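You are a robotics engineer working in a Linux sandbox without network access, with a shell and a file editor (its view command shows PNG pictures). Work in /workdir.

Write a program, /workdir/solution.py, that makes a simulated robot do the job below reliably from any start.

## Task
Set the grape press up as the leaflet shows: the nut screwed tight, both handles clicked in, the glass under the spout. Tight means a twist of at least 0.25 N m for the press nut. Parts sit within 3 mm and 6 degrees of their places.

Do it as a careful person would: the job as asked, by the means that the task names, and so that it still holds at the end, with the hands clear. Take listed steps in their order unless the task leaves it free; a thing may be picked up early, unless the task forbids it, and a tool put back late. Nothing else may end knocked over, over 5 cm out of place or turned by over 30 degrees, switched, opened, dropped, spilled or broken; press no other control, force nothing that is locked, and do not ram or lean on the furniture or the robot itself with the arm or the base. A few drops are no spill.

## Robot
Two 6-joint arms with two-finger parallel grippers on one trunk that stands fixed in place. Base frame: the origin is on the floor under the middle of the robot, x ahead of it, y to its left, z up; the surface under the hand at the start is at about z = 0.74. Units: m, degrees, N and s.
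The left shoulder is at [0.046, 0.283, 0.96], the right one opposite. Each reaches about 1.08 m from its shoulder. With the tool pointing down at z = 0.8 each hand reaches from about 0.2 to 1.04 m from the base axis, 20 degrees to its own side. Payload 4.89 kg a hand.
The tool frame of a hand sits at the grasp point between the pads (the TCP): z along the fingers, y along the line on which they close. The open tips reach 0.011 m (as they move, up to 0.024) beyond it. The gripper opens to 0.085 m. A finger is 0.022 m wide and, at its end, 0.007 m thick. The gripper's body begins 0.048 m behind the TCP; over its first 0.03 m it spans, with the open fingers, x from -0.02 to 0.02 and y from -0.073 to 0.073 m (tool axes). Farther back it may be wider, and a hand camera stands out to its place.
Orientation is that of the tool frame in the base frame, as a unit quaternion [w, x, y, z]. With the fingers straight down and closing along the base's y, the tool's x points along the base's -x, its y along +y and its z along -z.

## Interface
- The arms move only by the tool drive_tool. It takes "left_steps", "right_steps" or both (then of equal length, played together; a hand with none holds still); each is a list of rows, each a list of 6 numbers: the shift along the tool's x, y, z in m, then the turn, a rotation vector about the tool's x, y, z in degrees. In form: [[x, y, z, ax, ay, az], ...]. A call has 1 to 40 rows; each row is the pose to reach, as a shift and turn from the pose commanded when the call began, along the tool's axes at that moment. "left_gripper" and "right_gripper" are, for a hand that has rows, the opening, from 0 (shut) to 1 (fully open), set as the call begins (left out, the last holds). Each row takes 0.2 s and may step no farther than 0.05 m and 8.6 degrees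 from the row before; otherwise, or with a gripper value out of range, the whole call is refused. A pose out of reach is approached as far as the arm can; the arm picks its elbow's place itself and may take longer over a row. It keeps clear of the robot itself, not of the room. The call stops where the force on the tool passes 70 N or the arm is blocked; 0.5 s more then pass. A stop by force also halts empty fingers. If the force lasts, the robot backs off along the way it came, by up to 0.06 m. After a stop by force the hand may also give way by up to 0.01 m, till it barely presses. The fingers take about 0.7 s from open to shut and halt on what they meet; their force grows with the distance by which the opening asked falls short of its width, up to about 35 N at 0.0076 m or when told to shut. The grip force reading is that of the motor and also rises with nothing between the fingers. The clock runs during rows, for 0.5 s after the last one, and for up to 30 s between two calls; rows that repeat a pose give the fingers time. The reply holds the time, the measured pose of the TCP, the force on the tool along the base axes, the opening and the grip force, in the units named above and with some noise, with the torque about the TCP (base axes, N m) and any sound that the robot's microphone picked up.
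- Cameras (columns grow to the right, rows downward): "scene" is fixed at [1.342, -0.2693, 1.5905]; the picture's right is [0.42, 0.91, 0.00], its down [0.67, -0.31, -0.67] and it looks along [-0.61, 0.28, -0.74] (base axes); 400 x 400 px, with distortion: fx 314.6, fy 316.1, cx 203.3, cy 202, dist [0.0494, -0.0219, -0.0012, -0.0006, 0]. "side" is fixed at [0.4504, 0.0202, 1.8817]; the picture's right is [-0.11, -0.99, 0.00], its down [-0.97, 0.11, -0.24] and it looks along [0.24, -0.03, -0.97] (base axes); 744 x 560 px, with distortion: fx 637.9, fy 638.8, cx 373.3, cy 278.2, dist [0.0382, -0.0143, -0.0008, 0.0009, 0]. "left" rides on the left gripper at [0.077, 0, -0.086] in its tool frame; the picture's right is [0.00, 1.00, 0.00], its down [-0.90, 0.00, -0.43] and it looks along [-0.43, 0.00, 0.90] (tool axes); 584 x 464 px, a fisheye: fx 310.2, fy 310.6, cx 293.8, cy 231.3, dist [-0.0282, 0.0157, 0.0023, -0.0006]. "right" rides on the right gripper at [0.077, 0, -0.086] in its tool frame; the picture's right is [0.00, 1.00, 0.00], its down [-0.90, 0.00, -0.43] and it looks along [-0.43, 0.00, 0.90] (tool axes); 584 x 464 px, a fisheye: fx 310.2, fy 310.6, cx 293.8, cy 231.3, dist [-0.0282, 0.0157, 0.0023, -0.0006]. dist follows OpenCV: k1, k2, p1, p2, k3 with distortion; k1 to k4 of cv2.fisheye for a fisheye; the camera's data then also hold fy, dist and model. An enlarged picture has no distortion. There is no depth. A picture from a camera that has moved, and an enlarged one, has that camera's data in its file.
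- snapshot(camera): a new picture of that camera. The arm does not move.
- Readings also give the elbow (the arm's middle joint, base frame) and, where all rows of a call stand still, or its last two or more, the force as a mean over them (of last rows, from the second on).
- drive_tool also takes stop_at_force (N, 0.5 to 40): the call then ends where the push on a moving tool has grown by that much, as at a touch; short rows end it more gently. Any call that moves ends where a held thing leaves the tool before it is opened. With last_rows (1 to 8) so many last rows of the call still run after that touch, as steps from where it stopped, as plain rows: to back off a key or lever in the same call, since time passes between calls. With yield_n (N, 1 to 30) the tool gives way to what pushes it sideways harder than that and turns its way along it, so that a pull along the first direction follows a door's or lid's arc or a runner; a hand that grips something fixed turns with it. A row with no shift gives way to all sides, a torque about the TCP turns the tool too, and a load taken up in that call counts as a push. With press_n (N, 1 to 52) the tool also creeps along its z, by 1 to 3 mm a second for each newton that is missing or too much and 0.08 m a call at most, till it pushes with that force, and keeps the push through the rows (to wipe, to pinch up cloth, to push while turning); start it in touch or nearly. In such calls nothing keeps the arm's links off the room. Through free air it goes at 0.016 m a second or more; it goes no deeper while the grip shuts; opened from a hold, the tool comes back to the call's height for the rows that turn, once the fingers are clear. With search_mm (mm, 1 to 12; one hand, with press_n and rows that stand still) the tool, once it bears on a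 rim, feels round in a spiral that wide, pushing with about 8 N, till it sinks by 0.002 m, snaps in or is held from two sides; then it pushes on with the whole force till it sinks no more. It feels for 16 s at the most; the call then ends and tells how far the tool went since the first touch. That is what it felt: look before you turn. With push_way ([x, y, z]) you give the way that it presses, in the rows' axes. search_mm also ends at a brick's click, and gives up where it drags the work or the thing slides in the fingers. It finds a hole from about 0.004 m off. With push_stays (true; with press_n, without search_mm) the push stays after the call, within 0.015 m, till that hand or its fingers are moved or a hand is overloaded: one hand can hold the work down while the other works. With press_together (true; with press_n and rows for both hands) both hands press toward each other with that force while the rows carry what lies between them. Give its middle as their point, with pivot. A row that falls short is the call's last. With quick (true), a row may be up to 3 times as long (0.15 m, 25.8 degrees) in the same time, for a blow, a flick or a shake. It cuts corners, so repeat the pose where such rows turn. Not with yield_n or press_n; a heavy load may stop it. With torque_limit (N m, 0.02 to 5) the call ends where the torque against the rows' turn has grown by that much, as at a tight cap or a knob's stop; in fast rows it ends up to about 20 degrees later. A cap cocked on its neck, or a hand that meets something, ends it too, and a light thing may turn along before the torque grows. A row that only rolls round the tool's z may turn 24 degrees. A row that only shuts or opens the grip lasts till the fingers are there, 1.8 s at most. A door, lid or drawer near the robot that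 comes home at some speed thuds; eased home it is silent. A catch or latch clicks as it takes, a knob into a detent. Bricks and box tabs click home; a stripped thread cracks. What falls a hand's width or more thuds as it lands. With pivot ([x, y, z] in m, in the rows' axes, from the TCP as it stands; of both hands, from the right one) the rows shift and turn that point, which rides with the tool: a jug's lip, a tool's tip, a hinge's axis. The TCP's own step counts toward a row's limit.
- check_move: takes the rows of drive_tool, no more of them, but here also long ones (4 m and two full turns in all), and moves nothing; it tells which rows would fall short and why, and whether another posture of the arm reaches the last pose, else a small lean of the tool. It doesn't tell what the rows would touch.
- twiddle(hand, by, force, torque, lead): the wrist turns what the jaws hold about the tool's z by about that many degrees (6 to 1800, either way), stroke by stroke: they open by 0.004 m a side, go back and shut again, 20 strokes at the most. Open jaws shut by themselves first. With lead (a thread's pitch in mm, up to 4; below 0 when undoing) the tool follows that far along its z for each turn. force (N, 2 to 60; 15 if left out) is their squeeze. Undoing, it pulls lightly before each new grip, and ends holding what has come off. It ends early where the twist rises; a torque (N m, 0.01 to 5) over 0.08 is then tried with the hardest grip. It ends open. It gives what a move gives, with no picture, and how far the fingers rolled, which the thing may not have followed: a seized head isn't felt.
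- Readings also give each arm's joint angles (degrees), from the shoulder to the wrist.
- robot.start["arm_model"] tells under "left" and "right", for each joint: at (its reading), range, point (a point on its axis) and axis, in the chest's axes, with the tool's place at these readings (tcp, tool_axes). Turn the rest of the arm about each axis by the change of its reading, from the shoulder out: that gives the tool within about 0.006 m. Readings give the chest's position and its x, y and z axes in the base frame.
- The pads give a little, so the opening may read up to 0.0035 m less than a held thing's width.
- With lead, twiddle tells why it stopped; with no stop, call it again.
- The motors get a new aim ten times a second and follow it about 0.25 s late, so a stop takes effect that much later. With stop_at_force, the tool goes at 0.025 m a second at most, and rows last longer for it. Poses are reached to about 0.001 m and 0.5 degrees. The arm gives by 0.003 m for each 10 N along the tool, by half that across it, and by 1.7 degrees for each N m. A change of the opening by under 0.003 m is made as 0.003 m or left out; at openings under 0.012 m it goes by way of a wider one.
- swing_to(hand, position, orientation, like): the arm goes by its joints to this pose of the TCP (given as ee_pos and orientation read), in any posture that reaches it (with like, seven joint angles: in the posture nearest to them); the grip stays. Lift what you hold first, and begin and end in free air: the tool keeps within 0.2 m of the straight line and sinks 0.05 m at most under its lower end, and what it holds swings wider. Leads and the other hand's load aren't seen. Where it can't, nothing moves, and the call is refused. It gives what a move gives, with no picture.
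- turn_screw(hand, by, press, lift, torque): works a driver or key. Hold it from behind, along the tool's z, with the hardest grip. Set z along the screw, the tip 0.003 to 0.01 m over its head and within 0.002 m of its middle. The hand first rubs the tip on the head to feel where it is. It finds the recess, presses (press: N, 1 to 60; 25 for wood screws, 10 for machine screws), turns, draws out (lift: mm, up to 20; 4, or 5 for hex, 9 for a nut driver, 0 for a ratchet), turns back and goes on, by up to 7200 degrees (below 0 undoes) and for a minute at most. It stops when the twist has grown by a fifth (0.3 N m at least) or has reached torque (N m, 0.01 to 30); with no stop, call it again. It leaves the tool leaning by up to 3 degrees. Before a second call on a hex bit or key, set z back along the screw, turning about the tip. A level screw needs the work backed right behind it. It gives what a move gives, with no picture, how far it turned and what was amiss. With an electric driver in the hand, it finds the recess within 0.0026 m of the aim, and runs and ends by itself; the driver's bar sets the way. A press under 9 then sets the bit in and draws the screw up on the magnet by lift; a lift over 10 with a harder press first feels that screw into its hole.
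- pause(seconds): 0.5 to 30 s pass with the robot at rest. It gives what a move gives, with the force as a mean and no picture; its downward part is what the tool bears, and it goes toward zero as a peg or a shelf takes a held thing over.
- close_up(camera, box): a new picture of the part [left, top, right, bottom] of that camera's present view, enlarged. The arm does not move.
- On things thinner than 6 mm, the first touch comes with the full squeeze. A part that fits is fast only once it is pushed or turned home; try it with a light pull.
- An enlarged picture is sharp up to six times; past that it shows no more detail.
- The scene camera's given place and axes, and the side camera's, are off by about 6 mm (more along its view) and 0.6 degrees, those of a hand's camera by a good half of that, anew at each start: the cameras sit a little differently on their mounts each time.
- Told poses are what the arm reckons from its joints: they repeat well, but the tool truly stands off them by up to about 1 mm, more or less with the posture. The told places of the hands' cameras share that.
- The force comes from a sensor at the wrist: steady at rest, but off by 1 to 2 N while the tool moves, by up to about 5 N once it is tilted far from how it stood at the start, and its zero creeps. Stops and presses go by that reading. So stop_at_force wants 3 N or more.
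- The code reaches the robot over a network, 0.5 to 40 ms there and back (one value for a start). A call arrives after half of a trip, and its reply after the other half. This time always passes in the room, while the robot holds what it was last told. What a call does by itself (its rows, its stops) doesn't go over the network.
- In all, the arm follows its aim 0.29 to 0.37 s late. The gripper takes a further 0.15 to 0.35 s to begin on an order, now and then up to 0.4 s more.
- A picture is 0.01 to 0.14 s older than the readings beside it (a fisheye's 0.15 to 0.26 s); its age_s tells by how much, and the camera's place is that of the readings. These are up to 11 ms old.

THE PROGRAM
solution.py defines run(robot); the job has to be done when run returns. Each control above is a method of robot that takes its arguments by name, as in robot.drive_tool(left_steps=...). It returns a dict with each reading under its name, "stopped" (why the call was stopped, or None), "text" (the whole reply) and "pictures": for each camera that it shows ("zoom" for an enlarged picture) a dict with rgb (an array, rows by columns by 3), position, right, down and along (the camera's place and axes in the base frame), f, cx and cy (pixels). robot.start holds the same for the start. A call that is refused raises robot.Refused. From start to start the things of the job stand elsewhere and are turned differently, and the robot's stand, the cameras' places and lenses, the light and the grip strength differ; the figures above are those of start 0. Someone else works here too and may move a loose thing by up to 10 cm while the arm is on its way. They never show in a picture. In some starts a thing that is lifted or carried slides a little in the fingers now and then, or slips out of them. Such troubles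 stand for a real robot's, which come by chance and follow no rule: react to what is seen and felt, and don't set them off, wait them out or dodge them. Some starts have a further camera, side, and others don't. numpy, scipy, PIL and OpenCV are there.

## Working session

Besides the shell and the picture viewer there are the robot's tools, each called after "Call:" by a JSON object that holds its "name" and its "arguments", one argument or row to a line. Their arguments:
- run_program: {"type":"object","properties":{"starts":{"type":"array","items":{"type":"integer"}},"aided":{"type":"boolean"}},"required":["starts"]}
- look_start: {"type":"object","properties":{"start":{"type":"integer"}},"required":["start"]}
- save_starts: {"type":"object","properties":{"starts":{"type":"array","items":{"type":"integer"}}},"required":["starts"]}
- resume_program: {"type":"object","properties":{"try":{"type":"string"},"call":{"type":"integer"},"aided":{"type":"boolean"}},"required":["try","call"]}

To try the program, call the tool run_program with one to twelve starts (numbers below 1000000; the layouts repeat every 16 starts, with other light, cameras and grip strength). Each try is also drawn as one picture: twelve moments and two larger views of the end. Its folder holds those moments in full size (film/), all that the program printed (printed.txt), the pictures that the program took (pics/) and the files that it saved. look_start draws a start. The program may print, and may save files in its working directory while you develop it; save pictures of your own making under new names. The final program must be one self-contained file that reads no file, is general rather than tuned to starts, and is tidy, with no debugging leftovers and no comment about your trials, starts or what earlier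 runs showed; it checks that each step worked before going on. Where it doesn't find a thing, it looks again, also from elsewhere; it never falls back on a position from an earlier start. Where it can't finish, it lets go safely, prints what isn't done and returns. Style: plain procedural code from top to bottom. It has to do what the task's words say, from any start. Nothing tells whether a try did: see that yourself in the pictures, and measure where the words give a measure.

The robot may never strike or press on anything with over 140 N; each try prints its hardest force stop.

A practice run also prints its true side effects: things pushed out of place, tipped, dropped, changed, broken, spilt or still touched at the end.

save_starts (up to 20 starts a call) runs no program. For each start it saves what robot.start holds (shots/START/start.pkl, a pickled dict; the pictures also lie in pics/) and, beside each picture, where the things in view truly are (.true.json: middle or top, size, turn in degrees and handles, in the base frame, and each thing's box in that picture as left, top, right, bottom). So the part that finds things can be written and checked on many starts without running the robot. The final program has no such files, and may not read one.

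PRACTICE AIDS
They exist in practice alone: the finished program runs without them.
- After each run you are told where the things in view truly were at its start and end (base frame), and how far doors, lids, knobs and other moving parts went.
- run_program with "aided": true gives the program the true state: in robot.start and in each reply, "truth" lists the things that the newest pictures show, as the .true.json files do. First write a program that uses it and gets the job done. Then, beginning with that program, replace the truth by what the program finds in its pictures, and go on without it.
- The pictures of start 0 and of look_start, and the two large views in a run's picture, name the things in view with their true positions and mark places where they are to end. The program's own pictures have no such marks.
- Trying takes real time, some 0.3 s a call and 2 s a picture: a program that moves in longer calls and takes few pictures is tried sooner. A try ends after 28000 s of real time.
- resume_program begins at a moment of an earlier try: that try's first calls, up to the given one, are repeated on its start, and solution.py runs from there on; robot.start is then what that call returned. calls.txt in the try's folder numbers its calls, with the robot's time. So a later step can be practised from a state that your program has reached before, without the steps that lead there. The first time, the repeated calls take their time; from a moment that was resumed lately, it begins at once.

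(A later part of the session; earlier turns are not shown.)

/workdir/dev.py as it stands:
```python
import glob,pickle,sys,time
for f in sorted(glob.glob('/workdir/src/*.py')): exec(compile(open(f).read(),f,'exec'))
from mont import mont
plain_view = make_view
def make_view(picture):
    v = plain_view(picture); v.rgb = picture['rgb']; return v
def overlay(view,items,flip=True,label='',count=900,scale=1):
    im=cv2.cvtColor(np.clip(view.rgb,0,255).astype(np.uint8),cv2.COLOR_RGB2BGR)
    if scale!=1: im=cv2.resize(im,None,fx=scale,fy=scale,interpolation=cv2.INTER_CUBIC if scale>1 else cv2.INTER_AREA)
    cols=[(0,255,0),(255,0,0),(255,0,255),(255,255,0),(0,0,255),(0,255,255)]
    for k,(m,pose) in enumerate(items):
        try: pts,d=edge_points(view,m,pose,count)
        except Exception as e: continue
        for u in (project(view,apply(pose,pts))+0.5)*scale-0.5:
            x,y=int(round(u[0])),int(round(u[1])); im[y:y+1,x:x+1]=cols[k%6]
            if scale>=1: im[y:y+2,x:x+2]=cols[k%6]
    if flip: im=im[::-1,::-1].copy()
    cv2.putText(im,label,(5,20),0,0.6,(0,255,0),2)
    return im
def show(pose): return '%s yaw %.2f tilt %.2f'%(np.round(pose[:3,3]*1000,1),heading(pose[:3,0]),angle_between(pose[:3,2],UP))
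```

```bash
cd /workdir && cat src/70_hold.py
```

```text
# ---------------------------------------------------------------- planning grips

TAKING_SPARE = 0.012
LEAVING_SPARE = 0.008
BACK = shift(z=-0.045)
LIFT = 0.05


def merit(arm, poses, opening, things):
    """How well the hand fits at these poses: by its least room, its ease and its roll. None if it doesn't."""
    stances = [posture(arm, pose) for pose in poses]
    ease, free = min(stance.ease for stance in stances), 0.006
    for pose in poses if ease > 0.05 else ():
        free = room(arm, pose, hand_at(opening).skin, things, free)
        if free < 0.0008:
            return None
    return -0.004 / free + 2 * min(ease, 0.6) - abs(stances[0].roll) / 300 if ease > 0.05 else None


def sight_is_free(arm, tool, things, margin):
    """Whether the things leave this margin round the first stretch of the camera's sight toward the fingers."""
    return clearance(np.linspace((tool @ arm.mount)[:3, 3], tool[:3, 3], 11)[:7], things, margin) >= margin


def levelling(tool, width):
    """A small turn about the finger tips that brings the line on which they close nearer to level."""
    angle = np.clip(np.degrees(np.arctan(-tool[2, 1] / tool[2, 2])), -15, 15)
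    return shift(z=tip_reach(width) - 0.005) @ spin(x=angle) @ shift(z=0.005 - tip_reach(width))


def holds(arm, part, pose, grips, spare, offsets=(LIFT * UP,), askew=False):
    """The grips with which the hand fits round the part at this pose and at these offsets from it, each with
    its merit and the fingers' opening, for each of the poses that are the same to the part; the best first.
    With askew, the fingers may come at a leaning part a little askew and turn it into line as they close."""
    things, found = obstacles(arm, part), []
    if len(part.kind.alike) > 2 and angle_between(pose[:3, 2], UP) > 2:
        level = unit(np.cross(UP, pose[:3, 2]))
        pose = frame(pose[:3, 3], np.array([np.cross(level, pose[:3, 2]), level, pose[:3, 2]]).T)
    for grip, alike in product(grips, part.kind.alike):
        square = pose @ alike @ grip.pose
        ways = [(np.eye(4), spare, 0, things), (np.eye(4), spare / 2, 2, things)] if square[2, 2] < -0.2 else []
        if ways and askew and 0.12 < abs(square[2, 1]) < 0.6:
            ways.append((levelling(square, grip.width), spare, 3, things + [part]))
        for skew, gap, fine, around in ways:
            tool = square @ skew
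            poses = [tool, tool @ shift(z=-0.02), tool @ BACK] + [shift(*offset) @ tool for offset in offsets]
            worth = merit(arm, poses, grip.width + gap, around)
            if worth is not None:
                worth -= fine + grip.cost + 3 * part.tried.count(grip) + (not sight_is_free(arm, tool, things, 0.025))
                found.append(Record(grip=grip, pose=pose @ alike, skew=skew, opening=grip.width + gap, merit=worth))
                break
    return sorted(found, key=lambda hold: -hold.merit)


def way_out(job, part):
    """The offsets by which a part is lifted; from under the tray or the spout it is drawn outward first."""
    skin, outward = apply(part.pose, part.model.skin), unit((centre_of(part) - job.press.pose[:3, 3]) * (1, 1, 0))
    for way in np.outer((0, 0.015, 0.03, 0.05), outward) if not lies_on_press(job, part) else ():
        if all(clearance(skin + way + height * UP, [job.press], 3 * MM) > 2 * MM for height in (0.02, 0.035, LIFT)):
            return [way + 4 * MM * UP] * bool(way.any()) + [way + LIFT * UP]
    return [LIFT * UP]


def ways_to_take(arm, part):
    return holds(arm, part, part.pose, part.kind.grips, TAKING_SPARE, way_out(arm.job, part), askew=True)


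def before(hold):
    """The tool's pose from which the fingers advance to a hold."""
    return hold.pose @ hold.grip.pose @ hold.skew @ BACK


def fingertip_poses(arm, point, away, offsets, things):
    """Poses that lay the tips of the shut fingers on a point from above, if need be slanting in the level
    direction away, and that are free at these offsets too; the best first."""
    found = []
    for slant, roll in product((0, 12, 24, 36), range(-120, 121, 20)):
        way = unit(np.tan(np.radians(slant)) * unit(away) - UP)
        tool = rolled(arm, point - way * tip_reach(0), way, roll)
        worth = merit(arm, [shift(*offset) @ tool for offset in [0.002 * UP, *offsets]], 0, things)
        if worth is not None:
            found.append((worth - slant / 12, tool))
    return [tool for _, tool in sorted(found, key=lambda pair: -pair[0])]


def best_per_grip(found):
    return {hold.grip: hold for hold in found[::-1]}


def plans_between(starts, ends):
    """Pairs of holds with the same grip, the best first."""
    ends = best_per_grip(ends)
    plans = [(start, ends[start.grip]) for start in starts if start.grip in ends]
    return sorted(plans, key=lambda plan: -plan[0].merit - plan[1].merit)


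def standing_things(arm, part):
    return [thing for thing in obstacles(arm, part) if thing.model not in (TABLE, BOARD)]


def free_spots(arm, part):
    """The freest spots of the arm's parts board."""
    job, things = arm.job, standing_things(arm, part)
    boards = [board for board in job.boards if board.pose is not None and (board.pose - job.press.pose)[1, 3] * arm.side > 0]
    spots = [apply(board.pose, (x, y, BOARD_HEIGHT)) for board in boards
             for x in np.linspace(-0.085, 0.085, 5) for y in np.linspace(-0.07, 0.07, 5)]
    return sorted(spots, key=lambda spot: -clearance(spot + np.outer((0.01, 0.05, 0.1), UP), things, 0.13))[:4]


def free_places(arm, part):
    """Poses in which the part could be put down on the freest spots."""
    things, poses = standing_things(arm, part), []
    for spot, yaw in product(free_spots(arm, part), range(0, 360, 45)):
        axes = turn((0, 0, yaw)) @ turn((*part.kind.rests[0][:2], 0))
        pose = frame(spot - axes @ part.model.middle * (1, 1, 0) - (part.model.corners @ axes[2]).min() * UP, axes)
        if clearance(apply(pose, part.model.skin), things, 0.011) > 0.01:
            poses.append(pose)
    return poses


def plans_aside(arm, part, starts, ends=None):
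    """Plans that put the part on the board; if ends are given, so that it can be taken there for one of them."""
    choices = []
    for pose in free_places(arm, part):
        plans = plans_between(starts, holds(arm, part, pose, best_per_grip(starts), LEAVING_SPARE))
        onward = plans
        if plans and ends:
            onward = plans_between(holds(arm, part, pose, best_per_grip(ends), TAKING_SPARE), ends)
        if onward:
            choices.append((sum(hold.merit for hold in plans[0] + onward[0]), plans))
        if len(choices) == 6:
            break
    return max(choices, key=lambda choice: choice[0], default=(0, []))[1]


def hands_apart(first, second):
    """Whether two hands, each a tool's pose and an opening, can come and go without touching."""
    hands = [Record(model=hand_at(first[1]), pose=first[0] @ shift(z=-way)) for way in (0, 0.02, 0.045)]
    return all(clearance(apply(second[0] @ shift(z=-way), hand_at(second[1]).skin), hands, 0.004) > 0.003
               for way in (0, 0.02, 0.045))


def meetings(giver, part, given, wanted):
    """Poses of a part in the air at which both arms can hold it, at these poses in its frame; the best first."""
    job, taker = giver.job, other_arm(giver)
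    across = unit(given[:3, 2] - wanted[:3, 2])
    normal = unit(np.cross(across, given[:3, 2] + wanted[:3, 2] - 0.25 * given[:3, 0] - 0.15 * wanted[:3, 0]))
    level = np.array([-giver.side * Y, -UP, giver.side * X]).T @ np.array([across, np.cross(normal, across), normal])
    choices = []
    for x, y, z, yaw, lean in product((0.55, 0.67), (0.28, -0.28), (0.2, 0.27, 0.34), range(-60, 61, 20), (0, 25, 50, -25)):
        axes = turn((0, 0, yaw)) @ turn((0, -lean, 0)) @ level
        pose = frame((x, job.press.pose[1, 3] + y, TABLE_HEIGHT + z) - axes @ part.model.middle, axes)
        tools = ((giver, pose @ given), (taker, pose @ wanted), (giver, pose @ given @ BACK), (taker, pose @ wanted @ BACK))
        ease = min(posture(arm, tool).ease for arm, tool in tools)
        if ease > 0.2 and all(tool[2, 2] < 0.2 for _, tool in tools):
            choices.append((min(ease, 0.7) - 3 * z - abs(lean) / 250 - max(tool[2, 2] for _, tool in tools) / 2, pose))
    things = obstacles(giver, part)[:-1]
    free = (pose for _, pose in sorted(choices, key=lambda choice: -choice[0])
            if link_room(posture(giver, pose @ given), posture(taker, pose @ wanted)) > 0.03
            and all(stance_room(posture(arm, tool), tool, hand_at(FULLY_OPEN).skin[::3], things, 0.04) > 0.03
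                    for arm, tool in ((giver, pose @ given), (taker, pose @ wanted))))
    return list(islice(free, 3))


def plans_across(giver, part, starts, ends):
    """Plans by which the other arm gets the part from the giver's hand, held as one of the ends needs it."""
    plans = []
    pairs = product(best_per_grip(starts).values(), best_per_grip(ends).values(), part.kind.alike)
    for start, end, alike in sorted(pairs, key=lambda pair: -pair[0].merit - pair[1].merit):
        given, wanted = start.grip.pose, alike @ end.grip.pose
        opening = end.grip.width + TAKING_SPARE
        if angle_between(given[:3, 2], wanted[:3, 2]) > 60 and hands_apart((given, start.opening), (wanted, opening)):
            for pose in meetings(giver, part, given, wanted):
                plans.append((start, end, pose, changed(end, pose=pose @ alike, opening=opening)))
        if len(plans) > 8:
            break
    return plans


# ---------------------------------------------------------------- taking and putting down

def let_go(arm, opening):
    """Open the fingers and draw them back."""
    arm.held = None
    drive(arm, [arm.aim] * 3, opening)
    glide(arm, straight(arm.aim, arm.aim @ BACK, 0.015))


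def seize(arm, part, hold, views=()):
    """Look at the part once more from close by, and close the fingers on it."""
    grip, part.pose = hold.grip, hold.pose
    part.tried.append(grip)
    print("hold", round(hold.merit, 2), round(grip.cost, 2), round(hold.opening - grip.width, 3), turn_vector(hold.skew[:3, :3]).round()[0], grip.pose[:3].round(3).tolist())
    go_to(arm, before(hold), hold.opening)
    last = [look(arm, centre_of(part), part.model.radius + 0.01)]
    spread = (5, 5, 5, 5, 5, 5) if views else (0.7, 0.7, 0.7, 1, 1, 1)
    views = screened(arm.job, [*views, *last, *last], part)
    pose = fit_pose(views, part.model, part.pose, 0.002, spread)
    borne = support(views[-1:], part.model, pose, slack=2.5)
    print("before taking", step_text(pose, part.pose), round(borne, 2))
    if borne < 0.7 * part.kind.least:
        lose(part)
        raise RuntimeError(f"the {part.kind.name} has moved")
    if len(part.kind.alike) > 2:
        pose[:3, :3] = swing(part.pose[:3, 2], pose[:3, 2]) @ part.pose[:3, :3]
    part.pose = grounded(arm.job, part, pose)
    goal = part.pose @ grip.pose @ hold.skew
    blocked = feel(arm, goal @ shift(z=2.5 * MM * grip.shallow), 5, 0.004) and np.linalg.norm((arm.aim - goal)[:3, 3]) > 0.003
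    short = (inverse(arm.aim) @ goal)[2, 3]
    if not blocked:
        drive(arm, [arm.aim] * 4, 0)
    print("grip", arm.opening, round(short * 1000, 1), reading(arm, "gripper_force"), reading(arm, "wrist_force"))
    if blocked or not -0.004 < arm.opening - grip.width < 0.003:
        let_go(arm, hold.opening)
        raise RuntimeError(f"the fingers didn't get round the {part.kind.name}")
    arm.held, arm.grip, arm.grasp = part, grip, shift(z=short) @ inverse(grip.pose)
    part.tried.remove(grip)


def set_down(arm):
    """Lower the held part as it hangs until it touches, and let it go."""
    part = arm.held
    feel(arm, raised(arm.aim, TABLE_HEIGHT + 0.02 - arm.aim[2, 3]), 3, 0.003)
    let_go(arm, arm.opening + LEAVING_SPARE)
    lose(part)


def take(arm, part, plans, views):
    """Seize the part and lift it, by the first plan to which there is a way; returns that plan."""
    plan = next((plan for plan in plans[:8] if route(arm, before(plan[0]), plan[0].opening)), plans[0])
    seize(arm, part, plan[0], views)
    part.source, lifts = centre_of(part), [shift(*offset) @ arm.aim for offset in way_out(arm.job, part)]
    if any(feel(arm, pose, 12, 0.005) for pose in lifts) or not check_hold(arm):
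        part.tried.append(arm.grip)
        set_down(arm)
        raise RuntimeError(f"the {part.kind.name} doesn't lift well")
    return plan


def check_hold(arm):
    """See how the held part sits in the fingers, and whether it has slid; returns whether it could be made out."""
    part, start, borne = arm.held, arm.grasp, 0
    if not sight_is_free(arm, arm.aim, obstacles(arm), 0.008):
        return True
    view = look(arm, centre_of(part), part.model.radius + 0.01)
    own = [changed(view, camera=arm.mount @ arm.correction, screens=hand_at(arm.opening).screens)]
    text = []
    for span in (0.3, 4, 10):
        grasp = fit_pose(own, part.model, start, max(span, 1.5) * MM, (span, 0.3, span, 0.3, 2 * span, 1))
        better = support(own, part.model, grasp, slack=2.5)
        text += [step_text(grasp, start), round(better, 2)]
        if better > max(1.5 * borne, 0.65 * part.kind.least):
            arm.grasp, borne = grasp, better
            text.append("SLID" * (span > 1))
        if borne > 0.6:
            break
    print("in hand", *text)
    part.pose = view.tool @ arm.grasp
    return borne > 0


def put_down(arm, pose, opening):
    """Put the held part down at this pose."""
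    part = arm.held
    go_to(arm, raised(pose, LIFT) @ inverse(arm.grasp))
    check_hold(arm)
    glide(arm, straight(arm.aim, raised(pose, LIFT) @ inverse(arm.grasp), 0.01))
    if not feel(arm, raised(pose, 0.01) @ inverse(arm.grasp), 5, 0.004):
        feel(arm, raised(arm.aim, -0.03), 3, 0.001)
    let_go(arm, opening)
    print("put down", part.kind.name, show(part.pose))


def put_aside(arm):
    """Put the held part on a free spot of the board: in its usual way of lying if that can be done, else as it hangs."""
    part = arm.held
    if check_hold(arm):
        if plans := plans_aside(arm, part, [Record(grip=changed(arm.grip, pose=inverse(arm.grasp)), merit=0)]):
            return put_down(arm, plans[0][1].pose, arm.grip.width + LEAVING_SPARE)
    travel(arm, raised(arm.aim, LIFT))
    for spot in [*free_spots(arm, part), part.source]:
        if travel(arm, rolled(arm, np.r_[spot[:2], arm.aim[2, 3]], -UP, posture(arm, arm.aim).roll)):
            return set_down(arm)
    raise RuntimeError(f"there is no place for the {part.kind.name}")


def clear_away(job, part):
    """Take a part off the press and put it on a board."""
    for arm in sorted(job.arms, key=lambda arm: np.linalg.norm(centre_of(part) - arm.base)):
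        park(other_arm(arm))
        if plans := plans_aside(arm, part, ways_to_take(arm, part)):
            part.seat = None
            end = take(arm, part, plans, ())[1]
            put_down(arm, end.pose, end.opening)
            return search_press(arm)
    raise RuntimeError(f"the {part.kind.name} can't be taken off the press")


def hand_over(giver, part, plans, views):
    """Take the part with one arm and pass it to the other; returns the hold that it is to end in."""
    taker, start = other_arm(giver), take(giver, part, plans, views)[0]
    for _, end, pose, hold in [plan for plan in plans if plan[0] is start]:
        if travel(giver, pose @ inverse(giver.grasp)) and route(taker, before(hold), hold.opening) and check_hold(giver):
            seize(taker, part, changed(hold, pose=part.pose @ inverse(pose) @ hold.pose))
            let_go(giver, start.opening)
            park(giver)
            return end
    part.tried.append(start.grip)
    raise RuntimeError(f"the hands can't meet to turn the {part.kind.name} over")


def drag(arm, part):
    """Lay the finger tips on a part that the fingers don't fit round, and draw it into the open."""
    things, skin, centre = obstacles(arm, part), apply(part.pose, part.model.skin), centre_of(part)
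    top = np.r_[centre[:2], skin[np.linalg.norm((skin - centre)[:, :2], axis=1) < 0.012, 2].max()]
    inward = unit(np.r_[arm.job.press.pose[:2, 3] + (0, 0.28 * arm.side), centre[2]] - centre)
    standing = standing_things(arm, part)
    ways = [turn((0, 0, angle)) @ (0.045 * X) for angle in range(0, 360, 30)]
    for way in sorted(ways, key=lambda way: -clearance(top + way + np.outer((0.03, 0.1), UP), standing, 0.1) - 0.3 * way @ inward):
        tools = fingertip_poses(arm, top, -way, [0.03 * UP, way], things)
        if tools and all(clearance(skin + share * way + 3 * MM * UP, things, MM) > 0 for share in (0.3, 0.6, 1)):
            print("drag", part.kind.name, way.round(3), show(tools[0]))
            go_to(arm, raised(tools[0], 0.03), 0)
            if feel(arm, raised(tools[0], -0.008), 3):
                press_down(arm, straight(arm.aim, shift(*way) @ arm.aim, 0.003), 4)
            glide(arm, straight(arm.aim, raised(arm.aim, 0.03), 0.01))
            return lose(part)


def fetch(job, seat):
    """Take a part for this seat; if need be, put it down elsewhere first or pass it from hand to hand.
    Returns the arm that has it and the hold that it is to end in."""
    offsets = seat.way @ job.press.pose[:3, :3].T
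    for _ in range(4):
        part, near, views = locate(job, seat.kind)
        starts, ends = {}, {}
        for arm in (near, other_arm(near)):
            park(other_arm(arm))
            ends[arm] = holds(arm, part, job.press.pose @ goal_of(job, seat), part.kind.grips, LEAVING_SPARE, offsets)
            starts[arm] = ways_to_take(arm, part)
            print("holds", arm.name, len(starts[arm]), len(ends[arm]))
            if plans := plans_between(starts[arm], ends[arm]):
                return arm, take(arm, part, plans, views)[1]
        for arm in starts:
            if plans := ends[arm] and plans_aside(arm, part, starts[arm], ends[arm]):
                park(other_arm(arm))
                end = take(arm, part, plans, views)[1]
                put_down(arm, end.pose, end.opening)
                break
            if plans := plans_across(arm, part, starts[arm], ends[other_arm(arm)]):
                park(other_arm(arm))
                return other_arm(arm), hand_over(arm, part, plans, views)
        else:
            if None in part.tried and any(ends.values()):
                park(other_arm(near))
                drag(near, part)
            part.tried.append(None)
    raise RuntimeError(f"there is no way to hold the {seat.kind.name}")


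# ---------------------------------------------------------------- mounting

PROBES = np.array([(0, 0), (1, 0), (-1, 0), (0, 1), (0, -1), (2, 0), (-2, 0), (1, 1), (-1, -1), (1, -1), (-1, 1)]) * 1.1 * MM


def seat_tool(arm, goal, offset=(0, 0, 0)):
    """The tool's pose with the held part at goal, shifted by offset; both in the press's frame."""
    return arm.job.press.pose @ shift(*offset) @ goal @ inverse(arm.grasp)


def height_over(arm, goal):
    return (on_press(arm.job, arm.held) - goal)[2, 3]


def check_seat(arm, goal):
    """Look at the held part, then at the press round goal; returns whether the press could be made out."""
    job = arm.job
    if not check_hold(arm):
        raise RuntimeError(f"the {arm.held.kind.name} doesn't sit well in the fingers")
    view = look(arm, apply(job.press.pose, goal[:3, 3] * (0.7, 0.7, 0.8)), 0.1)
    return refit_press(job, [view], 0.003, [part for part in job.parts if part.seat])


def bring(arm, seat, goal):
    """Carry the held part along the seat's way in, looking at both ends of it; returns whether that way was free."""
    go_to(arm, seat_tool(arm, goal, seat.way[0]))
    if not check_seat(arm, goal):
        sight_press(arm)
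        go_to(arm, seat_tool(arm, goal, seat.way[0]))
        check_hold(arm)
    if any(feel(arm, seat_tool(arm, goal, offset), 6, 0.006) for offset in seat.way[1:]):
        return False
    check_seat(arm, goal)
    return not feel(arm, seat_tool(arm, goal, seat.way[-1]), 6)


def settle(arm, seat, goal):
    """Lower the held part into its seat; where it lands on a rim, lift it and try a little to the side.
    Returns whether it is in."""
    for number, probe in enumerate(PROBES):
        tool = seat_tool(arm, goal @ shift(*probe), seat.way[-1] * (1, 1, 0))
        if number:
            glide(arm, [raised(arm.aim, 3 * MM), raised(tool, height_over(arm, goal) + 3 * MM)])
        feel(arm, raised(tool, -seat.slack), 4, 0.001)
        print("touch", round(height_over(arm, goal) * 1000, 1), reading(arm, "wrist_force"))
        if height_over(arm, goal) < seat.slack:
            return True
    return False


def slide_in(arm, goal):
    """Slide the held part, which stands on the press's base, to its goal; less far if it rides up there."""
    level = height_over(arm, goal)
    for short in (0, 2 * MM):
        glide(arm, [raised(arm.aim, MM)])
        feel(arm, raised(seat_tool(arm, goal, (short, 0, 0)), height_over(arm, goal)), 3, 0.001)
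        feel(arm, raised(arm.aim, -4 * MM), 3, 0.001)
        print("slid", show(on_press(arm.job, arm.held)), round(level * 1000, 1), reading(arm, "wrist_force"))
        if height_over(arm, goal) < level + 0.8 * MM:
            return


def mount(job, seat):
    """Fetch a part and set it in its seat; returns the arm that did."""
    arm, hold = fetch(job, seat)
    part, goal = arm.held, inverse(job.press.pose) @ hold.pose
    for _ in range(2):
        if bring(arm, seat, goal) and settle(arm, seat, goal):
            if seat.way[-1][0]:
                slide_in(arm, goal)
            let_go(arm, hold.opening)
            part.seat, part.fast, part.proven, part.tried = seat, False, False, []
            return arm
        glide(arm, straight(arm.aim, raised(arm.aim, max(seat.way[-1][2] - height_over(arm, goal), 0.005)), 0.005))
    part.tried.append(hold.grip)
    raise RuntimeError(f"the {part.kind.name} doesn't go in")
```

```bash
cd /workdir && cat src/80_steps.py; cat off.py ed.py lg.py
```

```text
# ---------------------------------------------------------------- checking the work

SLOT_PLAY = 4


def occupant(job, seat):
    return next((part for part in job.parts if part.seat is seat), None)


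def layer(job, number):
    return [seat for seat in job.seats if seat.layer == number]


def column(job, number):
    """The seats of a layer; in the stack, with all those beneath it."""
    return [seat for seat in job.seats if seat.layer == number or 0 < seat.layer < number <= NUT_LAYER]


def upright(pose, place):
    """The upright pose over a place, with this pose's height and heading."""
    return frame((*place[:2], pose[2, 3]), turn((0, 0, heading(pose[:3, 0]))))


def place_of(job, seat):
    """Where a seat is on the press; those of the handles go with the nut."""
    if seat.kind is HANDLE_KIND:
        return upright(on_press(job, job.nut), (0, 0)) @ seat.pose
    return seat.pose


def goal_of(job, seat):
    """Where a part is best brought: a block goes with the layer that its notches are to straddle."""
    if seat.kind is not BLOCK_KIND:
        return place_of(job, seat)
    drift = np.mean([(on_press(job, occupant(job, lower)) - lower.pose)[:3, 3] for lower in layer(job, seat.layer - 1)], 0)
    return seat.pose @ shift(drift @ seat.pose[:3, 0])


def sits_well(job, part):
    """Whether a part is near its place; the first tries at a seat are held to a closer measure."""
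    seat, pose = part.seat, on_press(job, part)
    place = place_of(job, seat)
    gap = apply(pose, part.model.middle) - apply(place, part.model.middle)
    gap[2] -= np.clip(gap[2], -seat.travel, 0)
    angle = angle_between(pose[:3, 2], UP)
    if part.kind in (GRATE_KIND, HALF_KIND, BLOCK_KIND):
        angle = min(np.degrees(np.linalg.norm(difference(pose @ alike, place)[3:])) for alike in part.kind.alike)
    angle -= SLOT_PLAY * (part.kind is GRATE_KIND)
    print("SITS", part.kind.name, (gap * 1000).round(1), round(angle, 1))
    strictness = 0.75 if seat.misses < 2 and not part.proven else 1
    return np.linalg.norm(gap) < 3 * MM * strictness and angle < 6 * strictness


def judge(job, views, parts, thorough):
    """Those of these mounted parts that the views show, and those that are in place. A part that was proven
    and bears parts that sit well must still be level, and counts as in place even if they hide it."""
    seen, good = [], []
    headings = [spin(z=angle) for angle in range(12, 180, 12)]
    shifts = [shift(x, y) for x, y in product((-0.012, 0, 0.012), repeat=2) if x or y]
    for part in parts[::-1]:
        load = [other for other in parts if part.seat.layer < other.seat.layer < NUT_LAYER]
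        pinned = bool(part.proven and load and all(other in good for other in load))
        twins = headings if part is job.nut else () if part.proven else part.kind.twins
        if refit(job, views, part, twins, pinned) or thorough and not pinned and refit(job, views, part, shifts):
            seen.append(part)
        if sits_well(job, part) if part in seen else pinned:
            good.append(part)
    return seen, good


def inspect(arm, seats):
    """Look at the parts in these seats; those that aren't in place count as loose again. Returns whether all are."""
    job = arm.job
    parts = [occupant(job, seat) for seat in seats if occupant(job, seat)]
    for count in (2, 4) if parts else ():
        views = close_views(arm, parts[-1], (30, 45), count, 0.085)
        refit_press(job, views, 0.002)
        seen, good = judge(job, views, parts, count > 2)
        if len(good) == len(parts):
            break
    for part in parts:
        part.proven = part in good
        if not part.proven:
            print("The", part.kind.name, "isn't in its place.")
            part.seat.misses += 1
            part.seat = None
            if part not in seen:
                lose(part)
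    return all(part.seat for part in parts)


def audit(arm):
    """Check the press and what is mounted on it, but for a stack that the nut has closed."""
    job = arm.job
    sight_press(arm)
    search_press(arm)
    for number in (HANDLE_LAYER if job.closed else NUT_LAYER, 0, HANDLE_LAYER + 1):
        if not inspect(arm, column(job, number)):
            search_press(arm)


# ---------------------------------------------------------------- the nut and the handles

THREAD_PITCH = 0.0017
NUT_HOME = 0.2037
NUT_TORQUE = 0.42


def twist(arm, angle, **options):
    """Turn the tool and the nut clockwise about the spindle; returns whether that was stopped."""
    start, axis, nut = arm.aim, arm.job.press.pose, arm.job.nut
    count = int(angle / 6) + 1
    poses = [axis @ spin(z=-angle * (k + 1) / count) @ inverse(axis) @ start for k in range(count)]
    stopped = drive(arm, poses + poses[-1:] * 2, **options)
    turned = (heading(start[:3, 1]) - heading(arm.aim[:3, 1]) + 90) % 360 - 90
    nut.pose = nut.pose @ spin(z=-turned)
    nut.pose[2, 3] = max(nut.pose[2, 3] - THREAD_PITCH * turned / 360, axis[2, 3] + NUT_HOME)
    return stopped is not None


def grip_nut(arm):
    """Grip the nut's hub with the wrist wound back; returns what the torque reads with free fingers."""
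    job, grip = arm.job, NUT_KIND.grips[0]
    job.nut.pose = upright(job.nut.pose, job.press.pose[:3, 3])
    tool = min((job.nut.pose @ alike @ grip.pose for alike in NUT_KIND.alike),
               key=lambda tool: abs(posture(arm, tool).roll + 75))
    go_to(arm, raised(tool, 0.03), grip.width + TAKING_SPARE)
    if feel(arm, tool, 6, 0.004) and (arm.aim - tool)[2, 3] > 0.004:
        raise RuntimeError("the fingers didn't get round the nut")
    zero = reading(arm, "torque")[2]
    drive(arm, [arm.aim] * 4, 0)
    return zero


def tighten(arm, nut):
    """Screw the nut down stroke by stroke, and turn on in small steps until it takes the full twist."""
    arm.job.closed = True
    for _ in range(24):
        zero, felt = grip_nut(arm), 0
        stopped = twist(arm, min(180, 160 - posture(arm, arm.aim).roll), press_n=3, torque_limit=0.15)
        print("stroke", arm.opening, round(posture(arm, arm.aim).roll), show(on_press(arm.job, nut)), reading(arm, "torque"), reading(arm, "wrist_force"))
        for _ in range(15 if stopped else 0):
            if felt > NUT_TORQUE or posture(arm, arm.aim).roll > 165:
                break
            twist(arm, 4)
            felt = reading(arm, "torque")[2] - zero
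            print("fine", round(felt, 2), reading(arm, "wrist_force"))
        drive(arm, [arm.aim] * 3, arm.opening + TAKING_SPARE)
        glide(arm, straight(arm.aim, raised(arm.aim, 0.03), 0.015))
        if felt > NUT_TORQUE:
            break
    if not inspect(arm, [nut.seat]) or felt < NUT_TORQUE or on_press(arm.job, nut)[2, 3] > NUT_HOME + 2.5 * MM:
        raise RuntimeError("the nut isn't tight")


def click(arm, handle):
    """Press the handle home with the tips of the shut fingers."""
    job = arm.job
    top = apply(job.press.pose @ place_of(job, handle.seat), (0, 0, HANDLE.corners[:, 2].max()))
    tools = fingertip_poses(arm, top, (top - arm.base) * (1, 1, 0), [0.03 * UP], obstacles(arm, handle))
    if not tools:
        raise RuntimeError("the handle is out of reach")
    tool = tools[0]
    go_to(arm, raised(tool, 0.03), 0)
    if not feel(arm, raised(tool, -0.004), 4, 0.002):
        raise RuntimeError("the handle isn't to be felt")
    print("top", ((arm.aim - tool)[:3, 3] * 1000).round(1))
    for force in (20, 27, 34):
        press_down(arm, [arm.aim] * 6, force)
        print("push", force, ((arm.aim - tool)[:3, 3] * 1000).round(1), reading(arm, "wrist_force"))
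        if snapped := "snap" in job.reply["text"]:
            break
    sunk = (arm.aim - tool)[2, 3] < 0.5 * MM
    glide(arm, straight(arm.aim, raised(tool, 0.04), 0.01))
    if not (inspect(arm, layer(job, HANDLE_LAYER)) and (snapped or sunk)):
        raise RuntimeError("the handle hasn't clicked in")


# ---------------------------------------------------------------- the job

NUT_LAYER = 5
HANDLE_LAYER = 6


def make_seat(number, kind, place, yaw, way, slack=3, travel=0, fasten=None):
    """A place for a part, and the offsets by which the part gets there, in the press's frame (mm).
    It may come to rest within slack of that height, and goes down by travel as it is fastened."""
    return Record(layer=number, kind=kind, pose=frame(np.array(place) * MM, turn((0, 0, yaw))), way=np.array(way) * MM,
                  slack=slack * MM, travel=travel * MM, fasten=fasten, misses=0)


def leaflet_steps():
    """The seats in the leaflet's order."""
    return [make_seat(0, GRATE_KIND, (92.5, 0, 78.3), 0, [(25, 0, 155), (5, 0, 60), (0, 0, 23)], 6),
            *[make_seat(1, HALF_KIND, (0, 0, 130), 90 - 90 * side,
                        [(0, 14 * side, 110), (0, 14 * side, 30), (0, 0, 22)], 4) for side in BOTH],
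            *[make_seat(2, BLOCK_KIND, (27 * side, 0, 162), 90, [(0, 0, 80), (0, 0, 12)]) for side in BOTH],
            *[make_seat(3, BLOCK_KIND, (0, 27 * side, 174.2), 0, [(0, 0, 68), (0, 0, 12)]) for side in BOTH],
            make_seat(4, PLATE_KIND, (0, 0, 183.6), 0, [(0, 0, 70), (0, 0, 48)]),
            make_seat(5, NUT_KIND, (0, 0, 214), 0, [(0, 0, 40), (0, 0, 18)], 4, 11, tighten),
            *[make_seat(6, HANDLE_KIND, (48 * side, 0, 37), 0, [(0, 0, 45), (0, 0, 19)], 4, 1, click) for side in BOTH],
            make_seat(7, GLASS_KIND, (133, 0, 14), 0, [(17, 0, 55), (12, 0, 6)])]


def make_thing(kind):
    """A thing whose place isn't known yet. A part has a seat once it is mounted, is proven once it has been
    seen there, and is fast once it is screwed down or clicked in."""
    return Record(kind=kind, model=kind.model, pose=None, last_seen=None, source=None, tried=[],
                  seat=None, proven=False, fast=False)


def make_job(robot):
    job = Record(robot=robot, reply=robot.start, seats=leaflet_steps(), doubts=[], surveyed=False, closed=False)
    job.press, job.leaflet, *job.boards = map(make_thing, (PRESS_KIND, LEAFLET_KIND, BOARD_KIND, BOARD_KIND))
    job.fixtures = [make_thing(kind) for kind in (HOLDER_KIND, STAND_KIND, STAND_KIND)]
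    job.parts = [make_thing(kind) for kind in PART_KINDS for _ in range(kind.count)]
    table = Record(kind=None, model=TABLE, pose=shift(z=TABLE_HEIGHT))
    job.things = [table, job.press, job.leaflet, *job.boards, *job.fixtures, *job.parts]
    job.grate, job.nut, job.holder = (next(thing for thing in job.things if thing.kind is kind)
                                      for kind in (GRATE_KIND, NUT_KIND, HOLDER_KIND))
    job.arms = [make_arm(job, name) for name in ("left", "right")]
    return job


def get_bearings(job):
    """Calibrate the cameras and find everything on the table."""
    for arm in job.arms:
        arm.correction = np.eye(4)
        park(arm)
    find_press(job.arms[0])
    sights, views = find_leaflet(job), []
    for arm in job.arms:
        views += survey(arm, NEAR_PLACES)
        park(arm)
    for arm in job.arms:
        calibrate(arm)
        park(arm)
    for view in sights + views:
        view.camera = view.camera @ view.arm.correction
    if sights:
        job.leaflet.pose = best_fit(sights, LEAFLET_KIND, job.leaflet.pose, 0.012).pose
        print("refound leaflet", show(job.leaflet.pose))
    find_parts(job, views, SEARCH_ORDER[:5])
    find_boards(job, views)
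    find_parts(job, views)
    job.grate.pose = job.holder.pose
    if any(part.pose is None for part in job.parts):
        search_table(job)
    job.surveyed = True


def open_seats(job):
    """The seats whose parts are missing or not yet fastened."""
    return [seat for seat in job.seats if not occupant(job, seat) or seat.fasten and not occupant(job, seat).fast]


def working_arm(job):
    """The arm that is nearer to the press; the other one is sent out of its way."""
    arm = min(job.arms, key=lambda arm: np.linalg.norm((arm.aim - job.press.pose)[:2, 3]))
    park(other_arm(arm))
    return arm


def in_the_way(job, seat):
    """The parts that have to come off the press before this seat is filled, the topmost first."""
    parts = [part for part in job.parts if part.pose is not None and lies_on_press(job, part)
             and (not part.seat or 0 < seat.layer < part.seat.layer)]
    if [part.kind for part in parts] == [seat.kind] and not parts[0].seat and all(part.pose is not None for part in job.parts):
        return []
    return sorted(parts, key=lambda part: -centre_of(part)[2])


def fill(job, seat):
    """Do the next thing that this seat needs."""
    part = occupant(job, seat)
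    if part:
        arm = min(job.arms, key=lambda arm: np.linalg.norm(centre_of(part) - arm.base))
        park(other_arm(arm))
        seat.fasten(arm, part)
        part.fast = True
    elif cover := in_the_way(job, seat):
        clear_away(job, cover[0])
    elif not inspect(mount(job, seat), column(job, seat.layer)):
        raise RuntimeError("a part has to be set again")


def recover(job):
    """After a setback: empty the hands and, if one of them was at the press, check what stands there."""
    arm = working_arm(job)
    at_press = np.linalg.norm((arm.aim - job.press.pose)[:2, 3]) < 0.2
    for each in job.arms:
        if each.held:
            put_aside(each)
    for seat, part in product(open_seats(job)[:1], job.parts):
        place = job.press.pose @ place_of(job, seat)
        if (part.kind is seat.kind and part.pose is None and part.last_seen is not None and not occupant(job, seat)
                and np.linalg.norm((part.last_seen - place[:3, 3])[:2]) < 0.05):
            part.pose, part.seat, part.proven, part.fast = place, seat, False, False
    if at_press:
        audit(arm)


def withdraw(job):
    """Put down what is still held and take the hands away."""
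    for arm in job.arms:
        try:
            if arm.held:
                set_down(arm)
            park(arm)
        except (RuntimeError, job.robot.Refused) as setback:
            print("Setback:", setback)


def work(job):
    setbacks, shaken, checked = Counter(), False, False
    while max(setbacks.values(), default=0) < 8 and not checked:
        try:
            if not job.surveyed:
                get_bearings(job)
                freeze(job, "bearings")
            elif shaken:
                recover(job)
            elif open_seats(job):
                fill(job, open_seats(job)[0])
                freeze(job, "open%d" % len(open_seats(job)))
            else:
                audit(working_arm(job))
                checked = not open_seats(job)
            shaken = False
        except (RuntimeError, ValueError, LookupError, job.robot.Refused) as setback:
            print("Setback:", setback)
            setbacks[len(open_seats(job))] += 1
            shaken = True
            freeze(job, "setback%d" % setbacks.total())
    withdraw(job)
    for seat in open_seats(job):
        print("Not done: the", seat.kind.name, "isn't in its place.")
import sys,pickle,time,glob
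for f in sorted(glob.glob('/workdir/src/*.py')): exec(compile(open(f).read(),f,'exec'))
exec(open('/workdir/x_dev.py').read().replace("open('log.txt', 'w')","sys.stdout"))
def state(run,label): return thaw(Record(start=None),pickle.load(open(f'/workdir/runs/{run}/states.pkl','rb'))[label])
def full(p): return p if '/' in p or '.' in p else f'/workdir/src/{p}.py'
def sub(path, a, b, n=1):
    path=full(path); s=open(path).read(); assert s.count(a)>=1, (path,a); open(path,'w').write(s.replace(a,b) if n==0 else s.replace(a,b,n))
def cut(path, start, end, new):
    """replace from start up to (not including) end; end None = to the end of the file"""
    path=full(path); s=open(path).read(); i=s.index(start); j=len(s) if end is None else s.index(end,i+1); open(path,'w').write(s[:i]+new+s[j:])
import sys,re
for r in sys.argv[1:]:
    L=open(f'runs/{r}/log.txt').read().split('\n');print('=====',r)
    pic=''
    for l in L:
        m=re.match(r'   \(pic (\d+)',l)
        if m: pic=m.group(1)
        if l.startswith(('Setback','The ','Not done','Traceback','put down','search','HARNESS','found on')) or 'SLID' in l or 'Error' in l or 'heard' in l and 'snap' not in l: print(pic,l[:170])
    print(([l for l in L if l.startswith('== STATE')] or ['no state'])[-1])
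```

```bash
cd /workdir && cat pv.py | head -50; ls runs | tail -40; python lg.py 028_start123 | head -60; ls runs/028_start123 runs/028_start123/film
```

```text
"""pv.py run pic... : pictures of a run with the program's belief (just after the picture) drawn in"""
from dev import *
np.set_printoptions(suppress=True,linewidth=200)
KINDS={k.name:k for k in (PRESS_KIND, LEAFLET_KIND, BOARD_KIND) + SEARCH_ORDER}
def pics(run): return pickle.load(open(f'/workdir/runs/{run}/pics.pkl','rb'))
def view(p):
    v=make_view(dict(rgb=cv2.imdecode(p['jpg'],1),right=p['camera'][:3,0],down=p['camera'][:3,1],along=p['camera'][:3,2],position=p['camera'][:3,3],f=p['f'],cx=p['centre'][0],cy=p['centre'][1]))
    v.tool=p['tool'];v.screens=apply(v.tool,gripper(round(p['opening']/MM)).screens);v.p=p
    return v
if __name__=='__main__':
    P=pics(sys.argv[1]);ims=[]
    args=[a for a in sys.argv[2:] if a[0]!='+'];raw='+raw' in sys.argv
    for i in map(int,args):
        v=view(P[i]);things=P[min(i+1,len(P)-1) if '+next' in sys.argv else i]['things']
        ims.append(overlay(v,[] if raw else [(FINE_PRESS if n=='press' else KINDS[n].model,pose) for n,pose in things if n not in('parts board',)],label=str(i),count=500))
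    n=len(ims);mont(ims,'v/a.png',2 if n<=4 else 3 if n<=9 else 4,1 if n<=4 else 0.7 if n<=9 else 0.5)
025_start2
025_start6
025_start7
025_start9
026_start100
026_start101
026_start102
026_start103
026_start104
026_start105
026_start106
026_start107
026_start108
026_start109
026_start110
026_start111
027_start112
027_start113
027_start114
027_start115
027_start116
027_start117
027_start118
027_start119
027_start120
027_start121
027_start122
027_start124
028_start123
028_start125
028_start126
028_start127
028_start128
028_start129
028_start130
028_start131
028_start132
028_start133
028_start140
028_start156
===== 028_start123
46    [114 drive_tool: stopped in row 6 (left hand): the held thing left the tool | ['heard: thud']]
46 Setback: the half round board has slipped out of the fingers
79 Setback: there is no way to hold the half round board
87 Setback: there is no way to hold the half round board
95 Setback: there is no way to hold the half round board
103 Setback: there is no way to hold the half round board
111 Setback: there is no way to hold the half round board
119 Setback: there is no way to hold the half round board
127 Setback: there is no way to hold the half round board
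135 Setback: there is no way to hold the half round board
135 Not done: the half round board isn't in its place.
135 Not done: the notched block isn't in its place.
135 Not done: the notched block isn't in its place.
135 Not done: the notched block isn't in its place.
135 Not done: the notched block isn't in its place.
135 Not done: the thrust plate isn't in its place.
135 Not done: the nut isn't in its place.
135 Not done: the handle isn't in its place.
135 Not done: the handle isn't in its place.
135 Not done: the glass isn't in its place.
== STATE setback9 call 333 t 1127.1 real 1512 cpu 545
runs/028_start123:
calls.txt
film
film.png
log.txt
pics
pics.pkl
printed.txt
solution.py
states.pkl

runs/028_start123/film:
00_0s.png
01_26s.png
02_69s.png
03_97s.png
04_152s.png
05_225s.png
06_344s.png
07_451s.png
08_641s.png
09_800s.png
10_1052s.png
11_1133s.png
```

```bash
cd /workdir && cat t9.py d21.py; cat x_s4.py x_s5.py; cat dev.py
```

```text
from off import *
job=state('027_start124','open1');job.seats[-1].way=leaflet_steps()[-1].way
seat=job.seats[-1];part=[p for p in job.parts if p.kind is GLASS_KIND][0]
job.leaflet.pose=None
for arm in job.arms: arm.aim=rolled(arm, np.array([0.45, 0.52 * arm.side, TABLE_HEIGHT + 0.33]), -UP, 0)
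for b in job.boards+job.fixtures: b.pose=None
for yaw in (0,-90,180):
  for y in (-0.12,0,0.13):
    row=[]
    for x in (0.5,0.6,0.68,0.7,0.72,0.74,0.76,0.78,0.82):
        set_press(job,frame((x,y,.74),turn((0,0,yaw))))
        offs=seat.way@job.press.pose[:3,:3].T
        H=[holds(arm,part,job.press.pose@seat.pose,GLASS_KIND.grips,LEAVING_SPARE,offs) for arm in job.arms]
        row.append('%3d/%-3d'%tuple(map(len,H)))
    print(yaw,y,' '.join(row))
from off import *
import pv,off
def V(p):
    v=make_view(dict(rgb=cv2.imdecode(p['jpg'],1),right=p['camera'][:3,0],down=p['camera'][:3,1],along=p['camera'][:3,2],position=p['camera'][:3,3],f=p['f'],cx=p['centre'][0],cy=p['centre'][1]))
    v.screens=apply(p['tool'],gripper(round(p['opening']/MM)).screens);return v
r='028_start131';job=state(r,'open2');P=pv.pics(r)
views=[V(p) for p in P[242:268]]
plain=off.best_fit
def best_fit(views,kind,start,*a):
    f=plain(views,kind,start,*a)
    if np.linalg.norm(centre_of(f)[:2]-(.698,.392))<0.03: print(show(start),'->',show(f.pose),f.pose[:3,2].round(2),round(f.support,2),[overlap(f,o) for o in job.fixtures+job.boards])
    return f
off.best_fit=best_fit
find_parts(job,views,[HANDLE_KIND])
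# stress test: the harness lets parts fall on purpose, to practise the recovery
DROPS = {}
plain_bring = bring
def bring(arm, seat, goal):
    job, part = arm.job, arm.held
    number = job.seats.index(seat)
    seed = int(abs(job.robot.start['left_ee_pos'][0]) * 1e4 + abs(job.robot.start['right_ee_pos'][1]) * 1e4) * 100 + number
    chance = np.random.default_rng(seed)
    if number in DROPS or not WANTED(number, chance):
        return plain_bring(arm, seat, goal)
    DROPS[number] = 1
    side = np.sign((part.source - job.press.pose)[1, 3])
    for _ in range(200):
        way = turn((0, 0, chance.uniform(0, 360))) @ turn((chance.uniform(*TILT), 0, 0)) @ -UP
        place = np.array([chance.uniform(0.6, 0.78), job.press.pose[1, 3] + side * chance.uniform(0.2, 0.32), TABLE_HEIGHT + chance.uniform(0.12, 0.2)])
        if travel(arm, rolled(arm, place, way, chance.uniform(-100, 100))):
            break
    print('HARNESS drops', part.kind.name, show(part.pose))
    arm.held = None
    drive(arm, [arm.aim] * 6, 0.085)
    lose(part)
    raise RuntimeError('harness drop')
TILT = (30, 85)
WANTED = lambda number, chance: chance.random() < 0.45
DEV.cap = 1100
# stress test: the harness lets parts fall over the press on purpose, to practise the recovery
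DROPS = {}
plain_bring = bring
def bring(arm, seat, goal):
    job, part = arm.job, arm.held
    number = job.seats.index(seat)
    seed = int(abs(job.robot.start['left_ee_pos'][0]) * 1e4 + abs(job.robot.start['right_ee_pos'][1]) * 1e4) * 100 + number
    chance = np.random.default_rng(seed)
    if number in DROPS or chance.random() > 0.3:
        return plain_bring(arm, seat, goal)
    DROPS[number] = 1
    go_to(arm, seat_tool(arm, goal, seat.way[0]))
    if chance.random() < 0.5:
        share = chance.random()
        feel(arm, seat_tool(arm, goal, seat.way[0] * share + seat.way[1] * (1 - share)), 6, 0.006)
    else:
        travel(arm, shift(0, arm.side * chance.uniform(0, 0.07), 0.01) @ arm.aim)
    print('HARNESS drops', part.kind.name, show(on_press(job, part)))
    arm.held = None
    drive(arm, [arm.aim] * 6, arm.opening + 0.01)
    lose(part)
    raise RuntimeError('harness drop')
DEV.cap = 1200
import glob,pickle,sys,time
for f in sorted(glob.glob('/workdir/src/*.py')): exec(compile(open(f).read(),f,'exec'))
from mont import mont
plain_view = make_view
def make_view(picture):
    v = plain_view(picture); v.rgb = picture['rgb']; return v
def overlay(view,items,flip=True,label='',count=900,scale=1):
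    im=cv2.cvtColor(np.clip(view.rgb,0,255).astype(np.uint8),cv2.COLOR_RGB2BGR)
    if scale!=1: im=cv2.resize(im,None,fx=scale,fy=scale,interpolation=cv2.INTER_CUBIC if scale>1 else cv2.INTER_AREA)
    cols=[(0,255,0),(255,0,0),(255,0,255),(255,255,0),(0,0,255),(0,255,255)]
    for k,(m,pose) in enumerate(items):
        try: pts,d=edge_points(view,m,pose,count)
        except Exception as e: continue
        for u in (project(view,apply(pose,pts))+0.5)*scale-0.5:
            x,y=int(round(u[0])),int(round(u[1])); im[y:y+1,x:x+1]=cols[k%6]
            if scale>=1: im[y:y+2,x:x+2]=cols[k%6]
    if flip: im=im[::-1,::-1].copy()
    cv2.putText(im,label,(5,20),0,0.6,(0,255,0),2)
    return im
def show(pose): return '%s yaw %.2f tilt %.2f'%(np.round(pose[:3,3]*1000,1),heading(pose[:3,0]),angle_between(pose[:3,2],UP))
```

```bash
cd /workdir && sed -n '/pic 46 /,/pic 80 /p' runs/028_start123/log.txt | cut -c1-200 | head -80; python pv.py 028_start123 57 58 77 78 +next
```

```text
   (pic 46 call 113 t=265) TRUE held off (tool axes) [-0.1  0.3  0.1] tilt 0 (thought 1)
in hand [-0.5 -0.1 -0.0 0.0 0.0 0.4] 0.74 
   [114 drive_tool: stopped in row 6 (left hand): the held thing left the tool | ['heard: thud']]
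Setback: the half round board has slipped out of the fingers
== STATE setback1 call 114 t 267.0 real 478 cpu 67
   (pic 47 call 116 t=272) 
   (pic 48 call 118 t=276) 
   (pic 49 call 120 t=280) 
press [-0.3 0.2 0.3 0.1 -0.0 0.2] [0.68 0.67 0.69]
   (pic 50 call 122 t=283) 
   (pic 51 call 124 t=288) 
   (pic 52 call 126 t=291) 
   (pic 53 call 128 t=294) 
   (pic 54 call 130 t=326) 
   (pic 55 call 133 t=334) 
press [-0.2 0.4 0.6 -0.0 0.1 -0.2] [0.62 0.69]
refit grate [639.9  39.6 817.7] yaw 178.3 tilt 3.1 0.63 [0.61 0.64]
SITS grate [-0.9 -1.  -0.6] -0.8
   (pic 56 call 135 t=340) 
   (pic 57 call 137 t=342) 
   (pic 58 call 139 t=344) 
   (pic 59 call 141 t=346) 
found half round board [538.8 111.2 753.6] yaw 50.9 tilt 0.4 0.6
   (pic 60 call 143 t=379) 
   (pic 61 call 145 t=381) 
refit half round board [539.3 110.8 753.8] yaw 50.4 tilt 1.0 0.75 [0.73 0.76]
holds left 0 24
holds right 0 24
   (pic 62 call 148 t=395) 
   (pic 63 call 150 t=399) 
refit half round board [ 420.1 -200.9  738.8] yaw -149.5 tilt 2.0 0.71 [0.68 0.76]
holds right 100 24
hold -2.4 1.85 0.012 0.0 [[-0.966, 0.0, 0.259, -0.025], [0.0, 1.0, 0.0, 0.027], [-0.259, 0.0, -0.966, 0.041]]
   (pic 64 call 153 t=411) 
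before taking [0.2 -0.4 -0.9 -1.3 -0.5 -0.1] 0.85
grip 0.018 -0.1 33.7 [0.  0.4 0.1]
   (pic 65 call 157 t=420) TRUE held off (tool axes) [-0.1 -0.8 -0.3] tilt 0 (thought 0)
in hand [0.1 0.1 0.1 -0.0 0.2 0.6] 0.81 
   (pic 66 call 159 t=427) TRUE held off (tool axes) [ 1.9  0.1 -1.2] tilt 0 (thought 0)
in hand [0.1 0.0 0.1 0.1 -0.1 0.2] 0.82 
   (pic 67 call 160 t=427) TRUE held off (tool axes) [ 1.9  0.1 -1.4] tilt 0 (thought 0)
press [0.9 0.1 -0.4 -0.0 -0.1 0.0] [0.68]
   (pic 68 call 163 t=433) TRUE held off (tool axes) [ 1.5 -0.6 -1. ] tilt 0 (thought 0)
in hand [-0.0 0.2 -0.1 -0.0 -0.0 -0.2] 0.83 
   (pic 69 call 164 t=433) TRUE held off (tool axes) [ 1.4 -0.8 -0.9] tilt 0 (thought 0)
press [-0.2 0.2 0.0 -0.0 -0.1 0.1] [0.65]
touch 0.1 [ 0.2 -0.6  1.2]
   (pic 70 call 170 t=446) 
   (pic 71 call 172 t=451) 
press [-0.1 -0.6 -0.3 0.0 -0.0 -0.1] [0.64 0.64]
refit half round board [547.5  44.2 869.7] yaw -1.5 tilt 1.1 0.73 [0.73 0.73]
SITS half round board [-0.6  0.4 -0.4] 1.0
== STATE open10 call 172 t 450.8 real 896 cpu 223
   (pic 72 call 175 t=461) 
   (pic 73 call 177 t=464) 
refit half round board [539.3 110.9 753.5] yaw 50.5 tilt 0.9 0.72 [0.68 0.76]
holds left 0 24
holds right 0 24
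   (pic 74 call 180 t=482) 
   (pic 75 call 182 t=484) 
refit half round board [539.2 111.1 754.1] yaw 50.6 tilt 0.9 0.71 [0.7  0.72]
holds left 0 24
holds right 0 24
   (pic 76 call 185 t=504) 
   (pic 77 call 187 t=506) 
refit half round board [539.3 111.3 754. ] yaw 50.7 tilt 0.9 0.72 [0.72 0.73]
holds left 0 24
holds right 0 24
   (pic 78 call 190 t=525) 
   (pic 79 call 192 t=527) 
refit half round board [539.3 111.4 754.1] yaw 50.8 tilt 0.7 0.67 [0.66 0.69]
holds left 0 24
holds right 0 24
Setback: there is no way to hold the half round board
== STATE setback2 call 193 t 535.4 real 970 cpu 263
   (pic 80 call 195 t=546) 
```

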